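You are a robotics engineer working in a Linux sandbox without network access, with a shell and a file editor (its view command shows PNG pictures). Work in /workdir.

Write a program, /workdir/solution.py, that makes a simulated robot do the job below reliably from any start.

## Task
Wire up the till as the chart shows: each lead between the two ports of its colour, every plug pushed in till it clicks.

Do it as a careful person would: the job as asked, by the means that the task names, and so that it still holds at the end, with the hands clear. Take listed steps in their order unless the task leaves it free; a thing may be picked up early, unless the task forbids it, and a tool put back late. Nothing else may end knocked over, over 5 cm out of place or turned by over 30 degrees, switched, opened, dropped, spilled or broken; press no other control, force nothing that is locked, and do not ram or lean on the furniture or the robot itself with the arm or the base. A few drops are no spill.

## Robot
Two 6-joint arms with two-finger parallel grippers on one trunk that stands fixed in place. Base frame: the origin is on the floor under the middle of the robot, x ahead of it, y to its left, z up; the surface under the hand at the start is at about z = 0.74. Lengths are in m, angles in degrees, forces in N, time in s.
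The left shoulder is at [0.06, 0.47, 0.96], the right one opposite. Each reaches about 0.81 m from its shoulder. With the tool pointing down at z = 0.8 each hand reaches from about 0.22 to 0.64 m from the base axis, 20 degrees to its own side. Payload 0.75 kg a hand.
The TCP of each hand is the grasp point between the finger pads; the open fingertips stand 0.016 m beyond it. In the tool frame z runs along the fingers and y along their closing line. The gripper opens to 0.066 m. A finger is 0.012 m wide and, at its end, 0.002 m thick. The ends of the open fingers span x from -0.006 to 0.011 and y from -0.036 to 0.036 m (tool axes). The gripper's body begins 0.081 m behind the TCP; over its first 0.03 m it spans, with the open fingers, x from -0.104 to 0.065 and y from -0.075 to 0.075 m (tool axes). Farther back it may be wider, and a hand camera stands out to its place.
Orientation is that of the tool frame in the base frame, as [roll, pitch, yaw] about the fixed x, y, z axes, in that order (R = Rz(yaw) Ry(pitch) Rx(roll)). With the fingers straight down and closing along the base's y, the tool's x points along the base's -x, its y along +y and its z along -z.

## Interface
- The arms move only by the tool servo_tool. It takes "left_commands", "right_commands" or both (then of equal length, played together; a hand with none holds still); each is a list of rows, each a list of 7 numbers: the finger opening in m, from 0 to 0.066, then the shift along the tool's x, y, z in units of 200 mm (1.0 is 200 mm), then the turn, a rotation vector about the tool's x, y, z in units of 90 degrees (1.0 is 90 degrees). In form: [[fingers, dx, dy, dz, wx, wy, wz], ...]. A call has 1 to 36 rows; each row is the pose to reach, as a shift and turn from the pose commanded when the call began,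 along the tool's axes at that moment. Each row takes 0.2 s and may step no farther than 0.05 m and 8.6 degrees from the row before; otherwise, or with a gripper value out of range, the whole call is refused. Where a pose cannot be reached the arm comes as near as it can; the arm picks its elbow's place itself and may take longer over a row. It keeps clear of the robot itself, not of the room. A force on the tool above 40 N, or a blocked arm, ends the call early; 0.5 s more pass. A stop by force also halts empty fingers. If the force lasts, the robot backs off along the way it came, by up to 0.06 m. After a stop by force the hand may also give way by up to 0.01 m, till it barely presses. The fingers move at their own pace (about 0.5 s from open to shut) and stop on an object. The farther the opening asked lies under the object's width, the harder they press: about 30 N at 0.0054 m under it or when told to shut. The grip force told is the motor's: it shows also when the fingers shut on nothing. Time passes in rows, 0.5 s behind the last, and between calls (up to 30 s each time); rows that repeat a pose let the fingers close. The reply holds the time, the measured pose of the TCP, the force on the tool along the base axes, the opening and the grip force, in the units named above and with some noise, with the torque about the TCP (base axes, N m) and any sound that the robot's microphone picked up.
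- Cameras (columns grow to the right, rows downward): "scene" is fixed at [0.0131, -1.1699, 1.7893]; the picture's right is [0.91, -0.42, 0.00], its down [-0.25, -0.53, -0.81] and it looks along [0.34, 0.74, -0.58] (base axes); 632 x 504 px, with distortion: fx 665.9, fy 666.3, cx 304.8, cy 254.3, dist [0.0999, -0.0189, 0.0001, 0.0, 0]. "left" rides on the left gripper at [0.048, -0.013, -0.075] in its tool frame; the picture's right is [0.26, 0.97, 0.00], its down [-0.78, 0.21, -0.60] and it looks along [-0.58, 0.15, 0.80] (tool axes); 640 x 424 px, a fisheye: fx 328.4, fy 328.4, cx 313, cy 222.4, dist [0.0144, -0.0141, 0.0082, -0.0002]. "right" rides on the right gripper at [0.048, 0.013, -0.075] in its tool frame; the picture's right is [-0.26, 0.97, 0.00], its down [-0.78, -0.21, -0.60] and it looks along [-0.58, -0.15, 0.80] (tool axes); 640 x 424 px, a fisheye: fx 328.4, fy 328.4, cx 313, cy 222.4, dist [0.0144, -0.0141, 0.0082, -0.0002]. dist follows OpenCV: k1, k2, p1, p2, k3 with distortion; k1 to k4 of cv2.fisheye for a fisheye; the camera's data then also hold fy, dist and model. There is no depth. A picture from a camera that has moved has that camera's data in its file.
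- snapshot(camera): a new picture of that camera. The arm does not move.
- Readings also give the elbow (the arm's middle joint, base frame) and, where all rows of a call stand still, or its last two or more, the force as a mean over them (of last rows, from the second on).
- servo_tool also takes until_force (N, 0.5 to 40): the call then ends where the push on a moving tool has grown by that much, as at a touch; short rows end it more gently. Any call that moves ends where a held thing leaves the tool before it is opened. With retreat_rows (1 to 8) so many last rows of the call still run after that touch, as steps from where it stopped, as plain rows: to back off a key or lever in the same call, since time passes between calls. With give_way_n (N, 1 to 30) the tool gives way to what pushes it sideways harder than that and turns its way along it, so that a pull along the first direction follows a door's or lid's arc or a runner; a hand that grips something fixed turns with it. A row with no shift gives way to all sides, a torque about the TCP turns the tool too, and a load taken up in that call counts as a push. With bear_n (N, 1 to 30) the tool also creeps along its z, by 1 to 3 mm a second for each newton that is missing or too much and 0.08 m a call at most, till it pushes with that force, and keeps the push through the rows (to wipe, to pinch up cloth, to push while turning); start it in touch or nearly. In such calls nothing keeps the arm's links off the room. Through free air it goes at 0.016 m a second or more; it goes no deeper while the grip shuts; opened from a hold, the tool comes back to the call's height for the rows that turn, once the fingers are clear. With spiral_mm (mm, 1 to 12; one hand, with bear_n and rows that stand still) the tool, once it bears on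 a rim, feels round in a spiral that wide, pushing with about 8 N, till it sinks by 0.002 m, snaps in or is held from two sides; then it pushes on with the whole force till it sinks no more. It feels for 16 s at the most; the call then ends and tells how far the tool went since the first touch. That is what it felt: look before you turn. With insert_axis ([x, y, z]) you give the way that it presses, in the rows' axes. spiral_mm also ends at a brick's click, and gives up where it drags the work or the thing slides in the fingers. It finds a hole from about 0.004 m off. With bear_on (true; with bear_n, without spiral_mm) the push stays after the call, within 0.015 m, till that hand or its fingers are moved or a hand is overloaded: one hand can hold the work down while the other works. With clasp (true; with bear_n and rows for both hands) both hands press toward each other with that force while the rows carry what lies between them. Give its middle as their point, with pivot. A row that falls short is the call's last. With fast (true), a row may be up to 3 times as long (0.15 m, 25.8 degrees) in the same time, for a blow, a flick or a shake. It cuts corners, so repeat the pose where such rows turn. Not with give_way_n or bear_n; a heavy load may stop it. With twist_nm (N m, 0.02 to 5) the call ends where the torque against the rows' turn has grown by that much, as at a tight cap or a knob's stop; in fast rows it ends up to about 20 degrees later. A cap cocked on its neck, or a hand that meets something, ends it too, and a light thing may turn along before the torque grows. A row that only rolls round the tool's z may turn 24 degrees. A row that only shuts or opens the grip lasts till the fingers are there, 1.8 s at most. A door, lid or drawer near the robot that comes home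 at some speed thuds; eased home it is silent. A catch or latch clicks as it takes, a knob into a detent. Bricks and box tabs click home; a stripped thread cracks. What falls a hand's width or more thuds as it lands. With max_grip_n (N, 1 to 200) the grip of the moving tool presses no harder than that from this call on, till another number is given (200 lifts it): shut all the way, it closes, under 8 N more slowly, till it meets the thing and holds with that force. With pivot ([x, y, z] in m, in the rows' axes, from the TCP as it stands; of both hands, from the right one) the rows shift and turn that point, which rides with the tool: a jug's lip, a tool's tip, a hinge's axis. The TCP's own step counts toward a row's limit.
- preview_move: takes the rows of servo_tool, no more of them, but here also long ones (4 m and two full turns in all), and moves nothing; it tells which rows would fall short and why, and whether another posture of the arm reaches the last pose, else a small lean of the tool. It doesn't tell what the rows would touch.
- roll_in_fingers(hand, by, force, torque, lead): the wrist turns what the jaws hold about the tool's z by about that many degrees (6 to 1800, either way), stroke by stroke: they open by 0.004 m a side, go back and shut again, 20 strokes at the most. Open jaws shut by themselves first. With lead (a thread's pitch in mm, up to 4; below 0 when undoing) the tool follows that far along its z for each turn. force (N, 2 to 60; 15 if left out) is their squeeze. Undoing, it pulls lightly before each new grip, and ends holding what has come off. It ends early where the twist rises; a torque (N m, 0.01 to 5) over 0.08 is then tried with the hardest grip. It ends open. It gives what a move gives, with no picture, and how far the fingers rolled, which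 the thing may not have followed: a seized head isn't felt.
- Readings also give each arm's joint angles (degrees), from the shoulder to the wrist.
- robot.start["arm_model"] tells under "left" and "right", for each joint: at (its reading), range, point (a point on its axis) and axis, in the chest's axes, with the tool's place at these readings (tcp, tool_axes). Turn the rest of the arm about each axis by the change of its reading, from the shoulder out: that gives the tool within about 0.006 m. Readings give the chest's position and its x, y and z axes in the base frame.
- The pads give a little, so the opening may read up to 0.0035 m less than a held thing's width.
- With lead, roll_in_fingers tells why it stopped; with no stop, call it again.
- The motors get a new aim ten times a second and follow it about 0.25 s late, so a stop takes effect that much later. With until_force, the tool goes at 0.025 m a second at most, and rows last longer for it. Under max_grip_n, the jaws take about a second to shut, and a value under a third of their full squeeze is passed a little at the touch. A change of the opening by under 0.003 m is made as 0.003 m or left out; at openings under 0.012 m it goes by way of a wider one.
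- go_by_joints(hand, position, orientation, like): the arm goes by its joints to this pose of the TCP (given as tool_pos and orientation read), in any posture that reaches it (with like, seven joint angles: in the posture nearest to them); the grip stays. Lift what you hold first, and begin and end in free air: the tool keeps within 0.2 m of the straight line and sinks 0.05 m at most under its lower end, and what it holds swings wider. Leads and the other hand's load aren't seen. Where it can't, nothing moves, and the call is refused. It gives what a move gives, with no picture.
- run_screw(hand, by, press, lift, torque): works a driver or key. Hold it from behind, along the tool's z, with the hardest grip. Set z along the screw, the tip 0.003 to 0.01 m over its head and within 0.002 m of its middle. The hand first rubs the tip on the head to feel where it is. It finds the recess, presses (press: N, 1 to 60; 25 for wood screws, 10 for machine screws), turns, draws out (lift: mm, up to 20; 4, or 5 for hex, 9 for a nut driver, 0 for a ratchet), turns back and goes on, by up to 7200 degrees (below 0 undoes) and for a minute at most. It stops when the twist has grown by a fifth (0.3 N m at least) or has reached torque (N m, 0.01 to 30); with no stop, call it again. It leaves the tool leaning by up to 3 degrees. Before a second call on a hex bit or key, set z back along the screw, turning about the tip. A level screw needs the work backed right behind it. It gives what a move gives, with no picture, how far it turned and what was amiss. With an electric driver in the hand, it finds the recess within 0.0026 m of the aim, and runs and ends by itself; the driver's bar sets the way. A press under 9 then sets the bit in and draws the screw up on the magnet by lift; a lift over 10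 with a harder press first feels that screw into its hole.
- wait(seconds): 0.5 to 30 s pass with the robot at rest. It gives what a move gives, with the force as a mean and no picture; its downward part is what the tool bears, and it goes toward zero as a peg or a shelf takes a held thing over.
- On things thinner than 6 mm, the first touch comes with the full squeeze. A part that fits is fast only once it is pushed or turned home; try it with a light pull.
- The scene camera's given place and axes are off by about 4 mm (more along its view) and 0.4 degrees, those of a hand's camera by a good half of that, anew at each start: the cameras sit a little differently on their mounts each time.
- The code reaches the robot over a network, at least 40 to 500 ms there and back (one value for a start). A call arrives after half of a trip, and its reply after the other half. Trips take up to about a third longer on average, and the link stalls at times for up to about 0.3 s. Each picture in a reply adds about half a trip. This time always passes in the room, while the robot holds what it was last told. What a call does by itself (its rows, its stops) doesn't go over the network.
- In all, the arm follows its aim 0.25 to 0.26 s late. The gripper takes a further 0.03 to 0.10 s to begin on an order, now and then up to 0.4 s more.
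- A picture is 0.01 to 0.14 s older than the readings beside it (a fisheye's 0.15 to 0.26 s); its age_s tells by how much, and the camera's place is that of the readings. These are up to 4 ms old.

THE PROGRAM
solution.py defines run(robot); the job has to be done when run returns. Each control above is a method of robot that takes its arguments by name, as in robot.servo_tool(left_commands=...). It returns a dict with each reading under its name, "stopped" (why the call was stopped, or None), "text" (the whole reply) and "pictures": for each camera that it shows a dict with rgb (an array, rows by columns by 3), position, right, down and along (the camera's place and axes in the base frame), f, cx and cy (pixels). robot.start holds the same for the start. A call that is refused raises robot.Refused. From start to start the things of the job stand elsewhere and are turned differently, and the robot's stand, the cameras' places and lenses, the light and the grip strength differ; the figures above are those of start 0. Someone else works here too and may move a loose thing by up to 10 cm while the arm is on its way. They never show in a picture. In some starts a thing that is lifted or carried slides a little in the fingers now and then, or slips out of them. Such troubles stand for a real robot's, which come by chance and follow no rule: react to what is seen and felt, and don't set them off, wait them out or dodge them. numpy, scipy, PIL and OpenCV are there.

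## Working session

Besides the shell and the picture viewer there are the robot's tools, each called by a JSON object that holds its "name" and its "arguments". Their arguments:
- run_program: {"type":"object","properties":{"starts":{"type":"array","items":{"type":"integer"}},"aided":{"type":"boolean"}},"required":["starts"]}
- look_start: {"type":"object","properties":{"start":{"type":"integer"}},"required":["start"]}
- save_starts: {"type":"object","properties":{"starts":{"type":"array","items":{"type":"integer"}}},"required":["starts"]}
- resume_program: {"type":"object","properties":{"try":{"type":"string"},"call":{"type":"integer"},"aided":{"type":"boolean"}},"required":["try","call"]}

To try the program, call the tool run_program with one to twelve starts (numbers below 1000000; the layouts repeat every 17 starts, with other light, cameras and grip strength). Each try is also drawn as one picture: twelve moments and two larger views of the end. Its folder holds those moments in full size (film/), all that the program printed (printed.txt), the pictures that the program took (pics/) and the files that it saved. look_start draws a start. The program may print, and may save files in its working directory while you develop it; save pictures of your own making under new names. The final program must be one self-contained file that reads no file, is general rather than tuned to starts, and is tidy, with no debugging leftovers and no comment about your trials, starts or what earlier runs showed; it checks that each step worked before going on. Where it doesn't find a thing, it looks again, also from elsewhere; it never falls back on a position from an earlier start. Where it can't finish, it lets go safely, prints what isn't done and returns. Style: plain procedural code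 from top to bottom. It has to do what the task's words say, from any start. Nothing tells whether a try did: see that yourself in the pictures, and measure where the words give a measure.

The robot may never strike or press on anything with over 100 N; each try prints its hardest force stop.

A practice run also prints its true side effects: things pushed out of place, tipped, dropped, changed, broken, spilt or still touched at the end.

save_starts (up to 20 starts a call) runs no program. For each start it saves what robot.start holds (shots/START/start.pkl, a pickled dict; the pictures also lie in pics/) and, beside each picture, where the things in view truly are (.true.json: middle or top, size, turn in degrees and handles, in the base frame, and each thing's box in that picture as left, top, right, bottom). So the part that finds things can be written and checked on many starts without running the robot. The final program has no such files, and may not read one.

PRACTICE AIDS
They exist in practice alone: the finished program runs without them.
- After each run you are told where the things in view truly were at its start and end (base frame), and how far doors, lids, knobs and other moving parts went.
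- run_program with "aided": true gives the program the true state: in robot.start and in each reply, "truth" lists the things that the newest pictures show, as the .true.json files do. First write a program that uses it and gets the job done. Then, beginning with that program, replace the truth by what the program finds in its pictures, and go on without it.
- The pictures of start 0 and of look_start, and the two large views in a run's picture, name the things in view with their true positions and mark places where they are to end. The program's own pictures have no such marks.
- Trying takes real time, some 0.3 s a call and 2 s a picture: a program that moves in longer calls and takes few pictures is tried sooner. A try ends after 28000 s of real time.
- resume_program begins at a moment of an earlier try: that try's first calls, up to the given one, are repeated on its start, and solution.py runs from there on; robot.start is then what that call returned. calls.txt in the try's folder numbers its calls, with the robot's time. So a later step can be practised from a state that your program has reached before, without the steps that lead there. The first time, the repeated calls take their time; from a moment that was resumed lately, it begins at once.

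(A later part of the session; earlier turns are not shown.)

{"name": "run_program", "arguments": {"starts": [2,4,10,5,14,3], "aided": true}}

```text
start 2: the program ran to its end; ended at 618 s after 319 calls; force stops 0; side effects: none; picture: runs/044_start2/film.png
truly, at the start (base frame, m): yellow lead middle [0.303, 0.096, 0.743]; yellow plug middle [0.338, -0.047, 0.746], turned -157.0 degrees; yellow plug middle [0.382, -0.028, 0.746], turned -157.0 degrees; red lead middle [0.325, 0.211, 0.744]; red plug middle [0.223, 0.107, 0.747], turned 145.0 degrees; red plug middle [0.263, 0.079, 0.748], turned 142.0 degrees; blue lead middle [0.324, -0.272, 0.745]; blue plug middle [0.211, -0.171, 0.747], turned 42.0 degrees; blue plug middle [0.248, -0.16, 0.749], turned 156.0 degrees; green lead middle [0.28, -0.256, 0.743]; green plug middle [0.346, -0.127, 0.746], turned -37.0 degrees; green plug middle [0.393, -0.163, 0.746], turned -39.0 degrees; till computer middle [0.54, -0.14, 0.868], turned -90.0 degrees; receipt printer middle [0.512, 0.083, 0.807], turned -95.0 degrees; cash drawer middle [0.544, 0.341, 0.785], turned -79.0 degrees; counter scale middle [0.503, -0.384, 0.788], turned -92.0 degrees
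truly, at the end (base frame, m): yellow lead middle [0.273, 0.197, 0.757]; yellow plug middle [0.415, 0.142, 0.784], turned -94.0 degrees; yellow plug middle [0.408, 0.227, 0.785], turned -78.0 degrees; red lead middle [0.223, 0.256, 0.745]; red plug middle [0.199, 0.114, 0.747], turned 173.0 degrees; red plug middle [0.214, 0.115, 0.747], turned 165.0 degrees; blue lead middle [0.271, -0.28, 0.754]; blue plug middle [0.19, -0.162, 0.746], turned 7.0 degrees; blue plug middle [0.327, -0.123, 0.748], turned 162.0 degrees; green lead middle [0.27, -0.258, 0.755]; green plug middle [0.423, -0.21, 0.785], turned -89.0 degrees; green plug middle [0.389, -0.326, 0.784], turned -91.0 degrees; till computer middle [0.54, -0.14, 0.868], turned -90.0 degrees; receipt printer middle [0.514, 0.083, 0.807], turned -96.0 degrees; counter scale middle [0.503, -0.384, 0.788], turned -92.0 degrees; cash drawer middle [0.544, 0.341, 0.785], turned -79.0 degrees
ain: the right arm was held up.
   [301] !! stopped=None heard=None ["right hand out of reach, approached as far as the arm can: row 1 (row 1: the arm would meet the robot's body; short by 0.015 m and 0.0 degrees)"]
Trying again: the right arm was held up.
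   [303] !! stopped=None heard=None ["right hand out of reach, approached as far as the arm can: row 1 (row 1: the arm would meet the robot's body; short by 0.015 m and 0.0 degrees)"]
Trying again: the right arm was held up.
   [305] !! stopped=None heard=None ["right hand out of reach, approached as far as the arm can: row 1 (row 1: the arm would meet the robot's body; short by 0.016 m and 0.0 degrees)"]
Trying again: the right arm was held up.
   [307] !! stopped=None heard=None ["right hand out of reach, approached as far as the arm can: row 1 (row 1: the arm would meet the robot's body; short by 0.015 m and 0.0 degrees)"]
Trying again: the right arm was held up.
   [309] !! stopped=None heard=None ["right hand out of reach, approached as far as the arm can: row 1 (row 1: the arm would meet the robot's body; short by 0.015 m and 0.0 degrees)"]
Trying again: the right arm was held up.
   [311] !! stopped=None heard=None ["right hand out of reach, approached as far as the arm can: row 1 (row 1: the arm would meet the robot's body; short by 0.015 m and 0.0 degrees)"]
Trying again: the right arm was held up.
   [313] !! stopped=None heard=None ["right hand out of reach, approached as far as the arm can: row 1 (row 1: the arm would meet the robot's body; short by 0.015 m and 0.0 degrees)"]
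Trying again: the right arm was held up.
   [315] !! stopped=None heard=None ["right hand out of reach, approached as far as the arm can: row 1 (row 1: the arm would meet the robot's body; short by 0.016 m and 0.0 degrees)"]
Trying again: the right arm was held up.
   [317] !! stopped=None heard=None ["right hand out of reach, approached as far as the arm can: row 1 (row 1: the arm would meet the robot's body; short by 0.015 m and 0.0 degrees)"]
Trying again: the right arm was held up.
   [319] !! stopped=None heard=None ["right hand out of reach, approached as far as the arm can: row 1 (row 1: the arm would meet the robot's body; short by 0.015 m and 0.0 degrees)"]
The hands could not be cleared: the right arm was held up.
Not done: the red port of the printer has no plug.
Not done: the blue port of the printer has no plug.
Not done: the blue port of the till has no plug.
Not done: the red port of the till has no plug.

start 4: the program ran to its end; ended at 1017 s after 437 calls; force stops 1, the hardest at 40 N; side effects: none; picture: runs/044_start4/film.png
truly, at the start (base frame, m): yellow lead middle [0.493, 0.112, 0.743]; yellow plug middle [0.402, -0.003, 0.746], turned 151.0 degrees; yellow plug middle [0.444, -0.026, 0.746], turned 151.0 degrees; red lead middle [0.31, 0.146, 0.743]; red plug middle [0.236, 0.022, 0.746], turned 159.0 degrees; red plug middle [0.28, 0.004, 0.746], turned 159.0 degrees; blue lead middle [0.371, -0.224, 0.743]; blue plug middle [0.304, -0.099, 0.746], turned 15.0 degrees; blue plug middle [0.348, -0.079, 0.746], turned 25.0 degrees; green lead middle [0.422, -0.349, 0.744]; green plug middle [0.409, -0.21, 0.749], turned -1.0 degrees; green plug middle [0.431, -0.204, 0.746], turned 3.0 degrees; receipt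 printer middle [0.626, 0.045, 0.807], turned -91.0 degrees; cash drawer middle [0.638, 0.286, 0.785], turned -82.0 degrees; till computer middle [0.608, -0.189, 0.868], turned -89.0 degrees
truly, at the end (base frame, m): yellow lead middle [0.49, 0.158, 0.754]; yellow plug middle [0.523, 0.096, 0.785], turned -89.0 degrees; yellow plug middle [0.495, 0.179, 0.785], turned -81.0 degrees; red lead middle [0.378, -0.059, 0.764]; red plug middle [0.491, -0.19, 0.785], turned -90.0 degrees; red plug middle [0.52, 0.047, 0.784], turned -90.0 degrees; blue lead middle [0.369, -0.048, 0.757]; blue plug middle [0.52, -0.003, 0.785], turned -91.0 degrees; blue plug middle [0.49, -0.119, 0.784], turned -92.0 degrees; green lead middle [0.367, -0.321, 0.76]; green plug middle [0.503, -0.375, 0.785], turned -95.0 degrees; green plug middle [0.492, -0.261, 0.784], turned -86.0 degrees; counter scale middle [0.614, -0.441, 0.788], turned -95.0 degrees
ight -> green [386.7  58.  748.2] [-0.4  8.1 87.6] rim 0.079 [([0.313, -0.109, 0.746], 5.0, 90), ([0.382, 0.06, 0.749], -2.0, 81)]
[352]    check_load -> True [ 1.1  0.4 12.5] tilt 33.7 side False firm True w 0.0198
[352]    pick -> [ 1.1  0.4 12.5] tilt 33.7 side False firm True w 0.0198
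[352] t=817.7 plug_in right till green room 11
[355]    check_load -> True [ 1.3  0.3 12.2] tilt 33.5 side False firm True w 0.0198
[355]    check_port -> True [ 512.7 -261.1  785.8] [0.  0.  1.3] tip [-43.3  -0.4   2.9]
[357]    check_load -> True [ 1.5  0.3 12.1] tilt 34.5 side False firm True w 0.0198
[357]    check_port -> True [ 512.2 -261.2  785.9] [0.  0.  1.5] tip [-25.2   0.6   1.5]
[367]    TOUCH till green right 0.6,0.5,-0.2(1.7) => False
   [370] !! stopped=None heard=snap []
[370]    PRESS till green right 3.8(3.0) 6.2(5.0) 9.0(5.0) [ 9.   0.3 -1.3] [-4. -4.  2.] 6 => True
          TRUE depth 7.3 y 1.0 z 0.784 plug yaw 1.0 tilt 93 dev [0.608, -0.189] 1.0
[376]    plug_in -> True
[376] t=873.5 pick green [ 416.1 -206.3  747.2] [-0.6 -0.3 77.5] right t15 l0 a-4 s14 -> scale 0.2
Trying again: the green plug is not where it was.
[378] t=881.2 search green
[384] t=897.5 pick green [ 317.4 -109.6  746.1] [-1.8 -2.  91.8] right t20 l0 a-4 s14 -> scale 0.1
[386]    sight -> green [ 316.9 -110.6  747. ] [-0.1 -1.1 91.8] rim 0.093 [([0.312, -0.108, 0.746], 2.0, 90), ([0.492, -0.26, 0.784], -89.0, 93)]
[388]    sight -> green [ 316.7 -110.4  746.9] [ 0.3 -1.2 91.9] rim 0.090 [([0.312, -0.108, 0.746], 2.0, 90), ([0.492, -0.26, 0.784], -89.0, 93)]
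[393]    check_load -> True [-0.   0.4 11.4] tilt 19.6 side False firm True w 0.0198
[393]    pick -> [-0.   0.4 11.4] tilt 19.6 side False firm True w 0.0198
[393] t=912.9 plug_in right scale green room 12
[396]    check_load -> True [-0.3  0.4 12.1] tilt 16.6 side False firm True w 0.0198
[396]    check_port -> True [ 524.5 -378.2  785.5] [ 0.   0.  -4.7] tip [-36.1  -2.9   5.5]
[398]    check_load -> True [-0.2  0.4 12. ] tilt 16.6 side False firm True w 0.0198
[398]    check_port -> True [ 524.1 -377.9  785.7] [ 0.   0.  -5.1] tip [-25.9   1.    1.8]
[409]    TOUCH scale green right 1.7,0.5,-0.3(2.5) => False
   [412] !! stopped=None heard=snap []
[412]    PRESS scale green right 4.5(3.0) 6.4(5.0) 8.5(5.0) [ 8.5  0.3 -0.2] [-6. -4. -1.] 6 => True
          TRUE depth 8.2 y 1.1 z 0.785 plug yaw -5.0 tilt 89 dev [0.614, -0.441] -5.0
[418]    plug_in -> True
[436]    inspect -> [True, True, True, True, True, True, True, True]

start 10: the program ran to its end; ended at 1267 s after 533 calls; force stops 21, the hardest at 46 N; side effects: till yellow lead a is still touched; till drawer is still touched; picture: runs/044_start10/film.png
truly, at the start (base frame, m): yellow lead middle [0.491, 0.022, 0.743]; yellow plug middle [0.399, -0.093, 0.746], turned 151.0 degrees; yellow plug middle [0.441, -0.116, 0.746], turned 151.0 degrees; red lead middle [0.383, 0.089, 0.743]; red plug middle [0.287, -0.019, 0.746], turned 148.0 degrees; red plug middle [0.327, -0.044, 0.746], turned 148.0 degrees; blue lead middle [0.24, -0.425, 0.743]; blue plug middle [0.275, -0.283, 0.746], turned -28.0 degrees; blue plug middle [0.32, -0.305, 0.746], turned -23.0 degrees; green lead middle [0.239, -0.331, 0.756]; green plug middle [0.276, -0.189, 0.75], turned -31.0 degrees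; green plug middle [0.34, -0.23, 0.75], turned -40.0 degrees; till computer middle [0.59, -0.29, 0.868], turned -90.0 degrees; receipt printer middle [0.606, -0.07, 0.807], turned -93.0 degrees; cash drawer middle [0.62, 0.208, 0.785], turned -77.0 degrees
truly, at the end (base frame, m): yellow lead middle [0.407, 0.08, 0.752]; yellow plug middle [0.314, 0.091, 0.764], turned -88.0 degrees; yellow plug middle [0.502, -0.019, 0.785], turned -91.0 degrees; red lead middle [0.408, -0.25, 0.774]; red plug middle [0.474, -0.291, 0.785], turned -87.0 degrees; red plug middle [0.5, -0.07, 0.785], turned -89.0 degrees; blue lead middle [0.347, -0.164, 0.758]; blue plug middle [0.497, -0.12, 0.785], turned -87.0 degrees; blue plug middle [0.474, -0.22, 0.784], turned -90.0 degrees; green lead middle [0.371, -0.377, 0.763]; green plug middle [0.474, -0.362, 0.784], turned -86.0 degrees; green plug middle [0.49, -0.492, 0.785], turned -99.0 degrees; cash drawer middle [0.577, 0.194, 0.785], turned -85.0 degrees; receipt printer middle [0.605, -0.072, 0.807], turned -92.0 degrees; counter scale middle [0.599, -0.562, 0.788], turned -97.0 degrees; till computer middle [0.59, -0.29, 0.868], turned -90.0 degrees
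easured one']
Trying again: the left arm was held up.
[506] t=1223.9 lay_down [12.4  0.9  6.5] tilt 0.5 side True firm True w 0.0118
   [509] !! stopped=stopped in row 2 (left hand): the force on the tool passed its limit at 40 N (the readings are from after the stop); the commanded pose is now the measured one heard=None ['stopped in row 2 (left hand): the force on the tool passed its limit at 40 N (the readings are from after the stop); the commanded pose is now the measured one']
Trying again: the left arm was held up.
[512] t=1233.4 lay_down [12.4  0.9  6.5] tilt 0.5 side True firm True w 0.0118
   [515] !! stopped=stopped in row 2 (left hand): the force on the tool passed its limit at 40 N (the readings are from after the stop); the commanded pose is now the measured one heard=None ['stopped in row 2 (left hand): the force on the tool passed its limit at 40 N (the readings are from after the stop); the commanded pose is now the measured one']
Trying again: the left arm was held up.
[518] t=1242.8 lay_down [12.4  0.9  6.5] tilt 0.5 side True firm True w 0.0118
   [521] !! stopped=stopped in row 2 (left hand): the force on the tool passed its limit at 41 N (the readings are from after the stop); the commanded pose is now the measured one heard=None ['stopped in row 2 (left hand): the force on the tool passed its limit at 41 N (the readings are from after the stop); the commanded pose is now the measured one']
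Trying again: the left arm was held up.
[524] t=1252.3 lay_down [12.4  0.9  6.5] tilt 0.5 side True firm True w 0.0118
   [527] !! stopped=stopped in row 3 (left hand): the force on the tool passed its limit at 40 N (the readings are from after the stop); the commanded pose is now the measured one heard=None ['stopped in row 3 (left hand): the force on the tool passed its limit at 40 N (the readings are from after the stop); the commanded pose is now the measured one']
Trying again: the left arm was held up.
[530] t=1261.9 lay_down [12.4  0.9  6.5] tilt 0.5 side True firm True w 0.0118
   [533] !! stopped=stopped in row 3 (left hand): the force on the tool passed its limit at 40 N (the readings are from after the stop); the commanded pose is now the measured one heard=None ['stopped in row 3 (left hand): the force on the tool passed its limit at 40 N (the readings are from after the stop); the commanded pose is now the measured one']
The hands could not be cleared: the left arm was held up.
Not done: the yellow port of the cash drawer has no plug.

start 5: the program ran to its end; ended at 1075 s after 389 calls; force stops 0; side effects: none; picture: runs/044_start5/film.png
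truly, at the start (base frame, m): yellow lead middle [0.535, 0.137, 0.743]; yellow plug middle [0.457, 0.013, 0.746], turned 157.0 degrees; yellow plug middle [0.501, -0.006, 0.746], turned 157.0 degrees; red lead middle [0.39, 0.244, 0.743]; red plug middle [0.307, 0.126, 0.746], turned 154.0 degrees; red plug middle [0.35, 0.105, 0.746], turned 154.0 degrees; blue lead middle [0.299, -0.19, 0.743]; blue plug middle [0.271, -0.048, 0.746], turned 1.0 degrees; blue plug middle [0.319, -0.047, 0.746], turned 1.0 degrees; green lead middle [0.456, -0.304, 0.743]; green plug middle [0.403, -0.169, 0.746], turned 12.0 degrees; green plug middle [0.45, -0.159, 0.746], turned 12.0 degrees; receipt printer middle [0.63, 0.04, 0.808], turned -90.0 degrees; till computer middle [0.618, -0.191, 0.868], turned -94.0 degrees
truly, at the end (base frame, m): yellow lead middle [0.516, 0.191, 0.753]; yellow plug middle [0.572, 0.187, 0.785], turned -82.0 degrees; yellow plug middle [0.526, 0.09, 0.785], turned -88.0 degrees; red lead middle [0.384, -0.059, 0.759]; red plug middle [0.503, -0.183, 0.785], turned -95.0 degrees; red plug middle [0.525, 0.04, 0.785], turned -89.0 degrees; blue lead middle [0.376, -0.06, 0.758]; blue plug middle [0.524, -0.009, 0.784], turned -90.0 degrees; blue plug middle [0.506, -0.114, 0.784], turned -92.0 degrees; green lead middle [0.358, -0.321, 0.76]; green plug middle [0.496, -0.254, 0.784], turned -90.0 degrees; green plug middle [0.494, -0.391, 0.785], turned -93.0 degrees; counter scale middle [0.612, -0.446, 0.788], turned -89.0 degrees
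45.7] [-1.6 -0.  91.1] rim 0.077 [([0.271, -0.048, 0.746], 1.0, 90), ([0.319, -0.047, 0.746], 2.0, 90)]
[293]    sight -> blue [321.4 -46.8 745.4] [-0.8 -1.1 91.3] rim 0.075 [([0.271, -0.048, 0.746], 1.0, 90), ([0.319, -0.047, 0.746], 2.0, 90)]
[299]    check_load -> True [-0.4 -1.1 13.3] tilt 23.1 side False firm True w 0.0159
[299]    pick -> [-0.4 -1.1 13.3] tilt 23.1 side False firm True w 0.0159
[299] t=803.6 plug_in right till blue room 21
[302]    check_load -> True [-0.  -1.  12.8] tilt 23.5 side False firm True w 0.0159
[302]    check_port -> True [ 523.  -116.5  785.3] [ 0.   0.  -3.8] tip [-42.4   1.8   4.6]
[304]    check_load -> True [ 0.1 -0.9 12.6] tilt 23.9 side False firm True w 0.0159
[304]    check_port -> True [ 523.5 -116.6  785. ] [ 0.   0.  -3.6] tip [-27.4   1.2   3.2]
[316]    TOUCH till blue right 2.0,0.5,0.1(2.9) => False
   [324] !! stopped=None heard=snap []
[324]    PRESS till blue right 4.6(3.0) 5.5(5.0) 6.2(5.0) 6.5(5.0) 6.8(6.3) 7.8(7.7) 8.7(7.7) 9.4(7.7) [ 9.4 -0.6 -1.4] [ 2. -7.  3.] 12 => True
          TRUE depth 7.3 y -0.0 z 0.785 plug yaw -4.0 tilt 90 dev [0.618, -0.191] -4.0
[330]    plug_in -> True
[330] t=905.2 pick blue [272.7 -47.1 744.2] [ 1.3 -1.8 90.9] right t35 l0 a-4 s8 -> printer 1.2
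[332]    sight -> blue [273.3 -46.1 745. ] [-0.9 -0.8 90.1] rim 0.065 [([0.271, -0.048, 0.746], 0.0, 90), ([0.506, -0.113, 0.785], -94.0, 91)]
[334]    sight -> blue [273.6 -46.  744.3] [-1.6 -1.4 90.1] rim 0.060 [([0.271, -0.048, 0.746], 0.0, 90), ([0.506, -0.113, 0.785], -94.0, 91)]
[340]    check_load -> True [ 1.  -1.  12.9] tilt 34.3 side False firm True w 0.0159
[340]    pick -> [ 1.  -1.  12.9] tilt 34.3 side False firm True w 0.0159
[340] t=927.5 plug_in right printer blue room 3
[344]    check_load -> True [ 1.3 -1.1 12.8] tilt 34.8 side False firm True w 0.0159
[344]    check_port -> True [539.  -11.1 784.9] [ 0.   0.  -0.2] tip [-36.8   0.9   2.7]
[346]    check_load -> True [ 0.9 -1.  12.6] tilt 31.7 side False firm True w 0.0159
[346]    check_port -> True [539.5 -11.3 785.1] [0.  0.  0.3] tip [-27.3   1.    4.2]
[358]    TOUCH printer blue right 2.6,0.7,0.3(2.0) => False
   [364] !! stopped=None heard=snap []
[364]    PRESS printer blue right 5.1(3.0) 7.4(5.0) 10.0(5.0) 12.9(5.0) 16.7(5.0) 19.1(5.0) [19.1 -1.1  0.7] [-0. -7. -0.] 15 => True
          TRUE depth 7.5 y 1.0 z 0.784 plug yaw 0.0 tilt 93 dev [0.631, 0.04] 0.0
[370]    plug_in -> True
[388]    inspect -> [True, True, True, True, True, True, True, True]

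start 14: the program ran to its end; ended at 1971 s after 689 calls; force stops 14, the hardest at 55 N; side effects: till printer was pushed out of place; picture: runs/044_start14/film.png
truly, at the start (base frame, m): yellow lead middle [0.348, 0.24, 0.743]; yellow plug middle [0.339, 0.093, 0.746], turned -174.0 degrees; yellow plug middle [0.386, 0.098, 0.746], turned -174.0 degrees; red lead middle [0.221, 0.228, 0.743]; red plug middle [0.188, 0.086, 0.746], turned 176.0 degrees; red plug middle [0.236, 0.083, 0.746], turned 176.0 degrees; blue lead middle [0.29, -0.191, 0.743]; blue plug middle [0.227, -0.061, 0.746], turned 16.0 degrees; blue plug middle [0.273, -0.047, 0.746], turned 16.0 degrees; green lead middle [0.361, -0.183, 0.743]; green plug middle [0.324, -0.043, 0.746], turned 5.0 degrees; green plug middle [0.371, -0.039, 0.746], turned 5.0 degrees; receipt printer middle [0.525, 0.084, 0.807], turned -90.0 degrees; till computer middle [0.547, -0.145, 0.868], turned -91.0 degrees; cash drawer middle [0.622, 0.329, 0.785], turned -83.0 degrees; counter scale middle [0.519, -0.426, 0.788], turned -101.0 degrees
truly, at the end (base frame, m): yellow lead middle [0.348, 0.353, 0.755]; yellow plug middle [0.361, 0.372, 0.786], turned -177.0 degrees; yellow plug middle [0.476, 0.228, 0.784], turned -89.0 degrees; red lead middle [0.215, 0.324, 0.748]; red plug middle [0.243, 0.109, 0.746], turned -172.0 degrees; red plug middle [0.31, 0.368, 0.785], turned -175.0 degrees; blue lead middle [0.284, 0.494, 0.763]; blue plug middle [0.268, 0.381, 0.751], turned -162.0 degrees; blue plug middle [0.247, 0.382, 0.751], turned -150.0 degrees; green lead middle [0.373, -0.259, 0.783]; green plug middle [0.416, -0.348, 0.784], turned -106.0 degrees;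 green plug middle [0.43, -0.214, 0.784], turned 89.0 degrees; receipt printer middle [0.321, 0.263, 0.808], turned -174.0 degrees; counter scale middle [0.519, -0.426, 0.788], turned -101.0 degrees; cash drawer middle [0.622, 0.329, 0.785], turned -83.0 degrees
V a-4 s14 -> None 5.5
   [684] !! stopped=stopped in row 4 (left hand): the force on the tool passed its limit at 41 N (the readings are from after the stop); the commanded pose is now the measured one heard=None ['stopped in row 4 (left hand): the force on the tool passed its limit at 41 N (the readings are from after the stop); the commanded pose is now the measured one']
Trying again: the left arm was held up.
[684] t=1953.4 pick blue [258.7 381.3 753.2] [ 16.4   1.2 -60.2] left t30 l10 REV a-4 s14 -> None 5.5
   [685] !! stopped=stopped in row 4 (left hand): the force on the tool passed its limit at 43 N (the readings are from after the stop); the commanded pose is now the measured one heard=None ['stopped in row 4 (left hand): the force on the tool passed its limit at 43 N (the readings are from after the stop); the commanded pose is now the measured one']
Trying again: the left arm was held up.
[685] t=1956.1 pick blue [258.7 381.3 753.2] [ 16.4   1.2 -60.2] left t30 l10 REV a-4 s14 -> None 5.5
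   [686] !! stopped=stopped in row 4 (left hand): the force on the tool passed its limit at 43 N (the readings are from after the stop); the commanded pose is now the measured one heard=None ['stopped in row 4 (left hand): the force on the tool passed its limit at 43 N (the readings are from after the stop); the commanded pose is now the measured one']
Trying again: the left arm was held up.
[686] t=1958.9 pick red [336.2 382.5 752.6] [-10.    2.5 -86. ] left t45 l0 REV a-9 s14 -> None 5.6
   [687] !! stopped=stopped in row 4 (left hand): the force on the tool passed its limit at 44 N (the readings are from after the stop); the commanded pose is now the measured one heard=None ['stopped in row 4 (left hand): the force on the tool passed its limit at 44 N (the readings are from after the stop); the commanded pose is now the measured one']
Trying again: the left arm was held up.
[687] t=1961.5 pick blue [258.7 381.3 753.2] [ 16.4   1.2 -60.2] left t30 l10 REV a-4 s14 -> None 5.5
   [688] !! stopped=stopped in row 5 (left hand): the force on the tool passed its limit at 46 N (the readings are from after the stop); the commanded pose is now the measured one heard=None ['stopped in row 5 (left hand): the force on the tool passed its limit at 46 N (the readings are from after the stop); the commanded pose is now the measured one']
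Trying again: the left arm was held up.
Not done: the blue port of the till has no plug.
Not done: the red port of the till has no plug.

start 3: the program ran to its end; ended at 912 s after 367 calls; force stops 0; side effects: none; picture: runs/044_start3/film.png
truly, at the start (base frame, m): yellow lead middle [0.423, 0.2, 0.743]; yellow plug middle [0.371, 0.068, 0.746], turned 158.0 degrees; yellow plug middle [0.416, 0.05, 0.746], turned 158.0 degrees; red lead middle [0.299, 0.12, 0.743]; red plug middle [0.28, -0.024, 0.746], turned -178.0 degrees; red plug middle [0.328, -0.022, 0.746], turned -178.0 degrees; blue lead middle [0.264, -0.337, 0.743]; blue plug middle [0.281, -0.194, 0.746], turned -16.0 degrees; blue plug middle [0.327, -0.207, 0.746], turned -16.0 degrees; green lead middle [0.377, -0.237, 0.743]; green plug middle [0.304, -0.111, 0.746], turned 18.0 degrees; green plug middle [0.35, -0.096, 0.746], turned 18.0 degrees; till computer middle [0.599, -0.146, 0.868], turned -88.0 degrees; receipt printer middle [0.562, 0.084, 0.807], turned -90.0 degrees; cash drawer middle [0.6, 0.324, 0.785], turned -88.0 degrees
truly, at the end (base frame, m): yellow lead middle [0.314, 0.16, 0.76]; yellow plug middle [0.458, 0.138, 0.785], turned -92.0 degrees; yellow plug middle [0.447, 0.233, 0.785], turned -87.0 degrees; red lead middle [0.342, -0.039, 0.759]; red plug middle [0.483, -0.149, 0.784], turned -89.0 degrees; red plug middle [0.456, 0.087, 0.785], turned -90.0 degrees; blue lead middle [0.33, -0.038, 0.759]; blue plug middle [0.454, 0.038, 0.784], turned -91.0 degrees; blue plug middle [0.48, -0.08, 0.784], turned -88.0 degrees; green lead middle [0.384, -0.324, 0.76]; green plug middle [0.484, -0.221, 0.784], turned -84.0 degrees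; green plug middle [0.507, -0.334, 0.785], turned -92.0 degrees; counter scale middle [0.622, -0.393, 0.788], turned -92.0 degrees; cash drawer middle [0.6, 0.324, 0.785], turned -88.0 degrees
  745.6] [ 0. -1. 76.] rim 0.072 [([0.281, -0.194, 0.746], -16.0, 90), ([0.324, -0.206, 0.746], -14.0, 90)]
[267]    check_load -> True [ 1.4  0.6 14.4] tilt 30.5 side False firm True w 0.016
[267]    pick -> [ 1.4  0.6 14.4] tilt 30.5 side False firm True w 0.016
[267] t=634.4 plug_in right till blue room 22
[271]    check_load -> True [ 1.4  0.4 14.5] tilt 29.6 side False firm True w 0.016
[271]    check_port -> True [498.3 -81.3 785.1] [0.  0.  2.7] tip [-45.3   2.1   7.4]
[273]    check_load -> True [ 1.3  0.4 14.5] tilt 29.3 side False firm True w 0.016
[273]    check_port -> True [495.6 -80.6 785.9] [0. 0. 3.] tip [-23.2  -3.5   1.8]
[282]    TOUCH till blue right 0.9,0.8,0.3(1.4) => False
   [288] !! stopped=None heard=snap []
[288]    PRESS till blue right 3.3(3.0) 5.3(5.0) 6.2(5.0) 8.4(5.0) 10.9(5.0) 13.7(5.0) [13.7 -0.3 -0.4] [-4. -9. -2.] 6 => True
          TRUE depth 7.9 y 0.1 z 0.784 plug yaw 3.0 tilt 94 dev [0.599, -0.146] 2.0
[294]    plug_in -> True
[294] t=712.0 pick blue [ 279.4 -194.5  746. ] [ 2.3  0.9 73.5] right t35 l10 a-4 s14 -> printer 1.6
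Trying again: the blue plug is not where it was.
[296] t=721.4 search blue
[310] t=767.0 pick blue [224.3 -67.9 743.7] [ 19.1  -1.1 103.1] right t40 l20 a-4 s8 -> printer 2.2
[313]    sight -> blue [223.1 -61.9 744. ] [  3.7  -0.6 102.7] rim 0.055 [([0.226, -0.064, 0.746], 13.0, 90), ([0.48, -0.08, 0.784], -87.0, 93)]
[315]    sight -> blue [223.8 -62.8 745.2] [  0.6   0.5 102.3] rim 0.052 [([0.226, -0.064, 0.746], 13.0, 90), ([0.48, -0.08, 0.784], -87.0, 93)]
[322]    check_load -> True [ 3.5  0.8 14.9] tilt 41.3 side False firm True w 0.016
[322]    pick -> [ 3.5  0.8 14.9] tilt 41.3 side False firm True w 0.016
[322] t=790.1 plug_in right printer blue room 4
[326]    check_load -> True [ 2.8  0.3 16.2] tilt 40.1 side False firm True w 0.016
[326]    check_port -> True [471.   36.  785.2] [ 0.   0.  -1.6] tip [-40.9  -2.8   6.1]
[328]    check_load -> True [ 3.1  0.3 15.7] tilt 40.0 side False firm True w 0.016
[328]    check_port -> True [471.4  36.1 785.3] [ 0.   0.  -1.1] tip [-26.5   1.1   2.3]
[337]    TOUCH printer blue right -0.0,0.8,0.4(1.9) => False
   [342] !! stopped=None heard=snap []
[342]    PRESS printer blue right 2.9(3.0) 5.5(5.0) 8.3(5.0) 11.4(5.0) 14.4(5.0) [14.4 -0.3 -1. ] [ 4. -6. -2.] 16 => True
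          TRUE depth 7.4 y 0.1 z 0.783 plug yaw -1.0 tilt 95 dev [0.562, 0.086] -1.0
[348]    plug_in -> True
[366]    inspect -> [True, True, True, True, True, True, True, True]
```

```bash
cd /workdir; grep -v -E "check_load|check_port|TOUCH" runs/044_start2/printed.txt | cut -c1-260 | head -90
```

```text
[26]    survey -> left [ 0.7  0.2  0.1 -1.4  0.8  4.2] [ 0.9 -0.  -7.9] [-0.04  0.07  0.01] [-0.2  0.3  1.6] [ 0.2  -0.25] | right [ 0.2 -0.1  0.1 -1.5  2.7  2.7] [-0.9  0.1 -0.7] [-0.39 -0.03  0.02] [ 0.2 -0.3  0.2] [-0.19 -0.13]
      cash drawer [400.7 311.8 785.3] [ 0.   0.  11.1]
      printer [417.2  88.6 785.3] [ 0.   0.  -4.8]
      till [ 432.3 -142.1  785.3] [ 0.   0.  -0.3]
      scale [ 397.9 -384.3  785.3] [ 0.   0.  -1.7]
      yellow [330.9 -46.4 748.9] [ -5.7   0.3 -67. ]
      yellow [375.3 -28.2 748.6] [ -2.1  -0.1 -66.7]
      red [257.   79.2 747.9] [   5.9   -1.4 -125.8]
      red [216.8 108.  746.1] [  -1.2   -0.3 -125.4]
      blue SIDE [ 241.4 -160.3  747.2] [ 84.4  -2.1 139.4]
      blue [ 203.3 -170.9  746.5] [ -0.7  -0.3 131. ]
      green [ 341.7 -130.9  743.4] [-2.5  2.5 50.8]
      green [ 388.7 -162.2  744.8] [-4.1 -2.  50.3]
[26] t=56.7 pick yellow [375.3 -28.2 748.6] [ -2.1  -0.1 -66.7] left t25 l10 a-4 s14 -> cash drawer 0.7
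[28]    sight -> yellow [375.2 -27.7 747.9] [  1.1   0.4 -67.4] rim 0.080 [([0.338, -0.047, 0.746], -157.0, 90), ([0.382, -0.028, 0.746], -157.0, 90)]
[30]    sight -> yellow [375.3 -27.6 747.3] [ -0.1   0.1 -67.2] rim 0.077 [([0.338, -0.047, 0.746], -157.0, 90), ([0.382, -0.028, 0.746], -157.0, 90)]
[37]    pick -> [-1.   0.2 15.5] tilt 24.4 side False firm True w 0.016
[37] t=103.5 plug_in left cash drawer yellow room 20
   [58] !! stopped=None heard=snap []
[58]    PRESS cash drawer yellow left 5.4(3.0) 9.0(5.0) 10.6(5.0) 12.8(5.0) 15.3(5.0) [15.3  0.9 -1.3] [ 2.  4. -1.] 9 => True
          TRUE depth 13.2 y -1.0 z 0.784 plug yaw 12.0 tilt 91 dev [0.544, 0.341] 11.0
[64]    plug_in -> True
[64] t=167.6 pick green [ 388.7 -162.2  744.8] [-4.1 -2.  50.3] right t15 l-10 a-4 s14 -> till 0.9
[67]    sight -> green [ 386.8 -163.3  746.1] [-3.9 -2.5 50.6] rim 0.093 [([0.346, -0.127, 0.746], -37.0, 90), ([0.393, -0.163, 0.746], -39.0, 90)]
[69]    sight -> green [ 386.  -163.6  747. ] [-2.9 -2.4 50.5] rim 0.073 [([0.346, -0.127, 0.746], -37.0, 90), ([0.393, -0.163, 0.746], -39.0, 90)]
[74]    pick -> [ 0.9  0.6 15.2] tilt 15.5 side False firm True w 0.0203
[74] t=189.0 plug_in right scale green room 9
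   [92] !! stopped=None heard=snap []
[92]    PRESS scale green right 2.8(3.0) 4.6(5.0) 6.2(5.0) 7.7(5.0) [ 7.7 -0.3 -0.3] [-1. -3. -2.] 9 => True
          TRUE depth 8.5 y -1.0 z 0.785 plug yaw -1.0 tilt 90 dev [0.503, -0.384] -2.0
[98]    plug_in -> True
[98] t=241.4 pick yellow [330.3 -48.3 743.7] [  0.7   8.5 -72. ] left t25 l0 a-4 s14 -> printer 0.0
Trying again: the yellow plug is not where it was.
[101] t=250.7 pick yellow [316.4   5.  748.2] [  0.1   1.3 -59.4] left t25 l0 a-4 s14 -> printer 0.0
[103]    sight -> yellow [315.9   5.6 748.8] [ -0.9   2.1 -59.3] rim 0.081 [([0.324, 0.004, 0.746], -149.0, 90), ([0.408, 0.227, 0.784], -77.0, 91)]
[105]    sight -> yellow [316.6   4.6 747.4] [  0.5   0.2 -59.3] rim 0.077 [([0.324, 0.004, 0.746], -149.0, 90), ([0.408, 0.227, 0.784], -77.0, 91)]
[111]    pick -> [ 0.5 -0.1 13.5] tilt 26.0 side False firm True w 0.0158
[111] t=264.9 plug_in left printer yellow room 20
   [133] !! stopped=None heard=snap []
[133]    PRESS printer yellow left 7.6(3.0) 12.0(5.0) 16.2(5.0) 19.8(5.0) [19.8  2.3 -0.8] [ 0.  2. -2.] 10 => True
          TRUE depth 11.9 y -1.7 z 0.784 plug yaw -4.0 tilt 92 dev [0.514, 0.083] -6.0
[139]    plug_in -> True
[139] t=323.4 search green
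[144] t=337.4 pick green [ 320.6 -160.   745.2] [-1.8 -0.6 38.2] right t10 l0 a-4 s14 -> till 0.3
[146]    sight -> green [ 320.4 -159.7  746.7] [-0.5 -1.1 38.5] rim 0.096 [([0.327, -0.159, 0.746], -51.0, 90), ([0.389, -0.326, 0.785], -91.0, 90)]
[148]    sight -> green [ 320.1 -159.8  746.6] [-0.3 -2.3 38.7] rim 0.095 [([0.327, -0.159, 0.746], -51.0, 90), ([0.389, -0.326, 0.785], -91.0, 90)]
   [152] !! stopped=stopped in row 5 (right hand): the held thing left the tool; the commanded pose is now the measured one heard=None ['stopped in row 5 (right hand): the held thing left the tool; the commanded pose is now the measured one']
Trying again: the right arm was held up.
[152] t=350.5 search green
[156] t=358.0 pick green [ 324.3 -156.2  744.9] [-1.4 -1.2 37.2] right t10 l0 a-4 s14 -> till 0.3
[158]    sight -> green [ 323.9 -156.2  746.4] [-0.9  0.2 37.4] rim 0.093 [([0.33, -0.156, 0.746], -52.0, 90), ([0.389, -0.326, 0.785], -91.0, 91)]
[160]    sight -> green [ 323.7 -156.3  746.8] [-0.6 -2.  37.6] rim 0.095 [([0.33, -0.156, 0.746], -52.0, 90), ([0.389, -0.326, 0.785], -91.0, 91)]
[165]    pick -> [-0.4  0.6 11.1] tilt 9.1 side False firm True w 0.0198
[165] t=370.6 plug_in right till green room 23
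[170]    plug_in -> False
[173] t=380.8 lay_down [-0.3  0.6 10.8] tilt 8.6 side False firm True w 0.0198
[180]    lay_down -> ['red [257.   79.2 747.9] [   5.9   -1.4 -125.8]', 'red [216.8 108.  746.1] [  -1.2   -0.3 -125.4]', 'blue [ 203.3 -170.9  746.5] [ -0.7  -0.3 131. ]', 'green [ 333.7 -117.4  746.4] [-3.8 -0.4 28. ]']
[180] t=390.6 pick green [ 333.7 -117.4  746.4] [-3.8 -0.4 28. ] right t20 l0 a-4 s14 -> till 0.1
[182]    sight -> green [ 333.4 -116.7  746.3] [ 0.7 -2.3 28.5] rim 0.091 [([0.339, -0.116, 0.746], -61.0, 90), ([0.389, -0.326, 0.785], -92.0, 91)]
[184]    sight -> green [ 332.9 -117.   746.7] [ 0.  -2.8 28.5] rim 0.090 [([0.339, -0.116, 0.746], -61.0, 90), ([0.389, -0.326, 0.785], -92.0, 91)]
[189]    pick -> [ 0.4  0.5 12. ] tilt 19.2 side False firm True w 0.0198
[189] t=402.4 plug_in right till green room 16
   [209] !! stopped=None heard=snap []
[209]    PRESS till green right 4.6(3.0) 6.5(5.0) 8.5(5.0) [ 8.5 -0.5  0. ] [ 0. -4. -4.] 11 => True
          TRUE depth 7.5 y 0.0 z 0.785 plug yaw 0.0 tilt 89 dev [0.54, -0.14] 0.0
[215]    plug_in -> True
[215] t=450.4 pick red [216.8 108.  746.1] [  -1.2   -0.3 -125.4] left t45 l0 a-4 s14 -> printer 0.4
Trying again: the red plug is not where it was.
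[218] t=461.4 search red
[235] t=511.5 pick blue [ 203.3 -170.9  746.5] [ -0.7  -0.3 131. ] right t30 l10 a-4 s14 -> till 0.8
[238]    sight -> blue [ 195.5 -177.4  746.4] [-0.9 -0.2 89. ] rim 0.058 [([0.205, -0.176, 0.747], 1.0, 89), ([0.225, -0.174, 0.748], 159.0, 90)]
[241]    sight -> blue [ 195.3 -176.4  746.6] [-0.7  1.4 90.7] rim 0.059 [([0.205, -0.176, 0.747], 1.0, 89), ([0.225, -0.174, 0.748], 159.0, 90)]
Trying again: the right fingers do not get down to the table.
[244] t=535.9 pick blue SIDE [ 216.1 -175.1  749.4] [89.7  2.8 92.3] right t0 l38 a-4 s8 -> None 6.2
[246]    sight -> blue SIDE [ 215.5 -173.3  748.7] [87.2  1.4 92.4] rim 0.062 [([0.205, -0.176, 0.747], 1.0, 89), ([0.224, -0.173, 0.748], 156.0, 90)]
[248]    sight -> blue SIDE [ 215.6 -173.5  749.7] [88.3  1.1 92.4] rim 0.061 [([0.205, -0.176, 0.747], 1.0, 89), ([0.224, -0.173, 0.748], 156.0, 90)]
[253]    pick -> [-2.5  0.7 20.1] tilt 7.4 side True firm True w 0.012
[253] t=551.5 lay_down [-2.5  0.7 20.1] tilt 7.4 side True firm True w 0.012
   [259] !! stopped=None heard=None ["right hand out of reach, approached as far as the arm can: row 2 (row 2: the arm would meet the robot's body; short by 0.01 m and 0.0 degrees)"]
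Trying again: the right arm was held up.
   [261] !! stopped=None heard=None ["right hand out of reach, approached as far as the arm can: row 1 (row 1: the arm would meet the robot's body; short by 0.014 m and 0.0 degrees)"]
Trying again: the right arm was held up.
   [263] !! stopped=None heard=None ["right hand out of reach, approached as far as the arm can: row 1 (row 1: the arm would meet the robot's body; short by 0.015 m and 0.0 degrees)"]
Trying again: the right arm was held up.
   [265] !! stopped=None heard=None ["right hand out of reach, approached as far as the arm can: row 1 (row 1: the arm would meet the robot's body; short by 0.016 m and 0.0 degrees)"]
Trying again: the right arm was held up.
   [267] !! stopped=None heard=None ["right hand out of reach, approached as far as the arm can: row 1 (row 1: the arm would meet the robot's body; short by 0.016 m and 0.0 degrees)"]
Trying again: the right arm was held up.
   [269] !! stopped=None heard=None ["right hand out of reach, approached as far as the arm can: row 1 (row 1: the arm would meet the robot's body; short by 0.015 m and 0.0 degrees)"]
Trying again: the right arm was held up.
```

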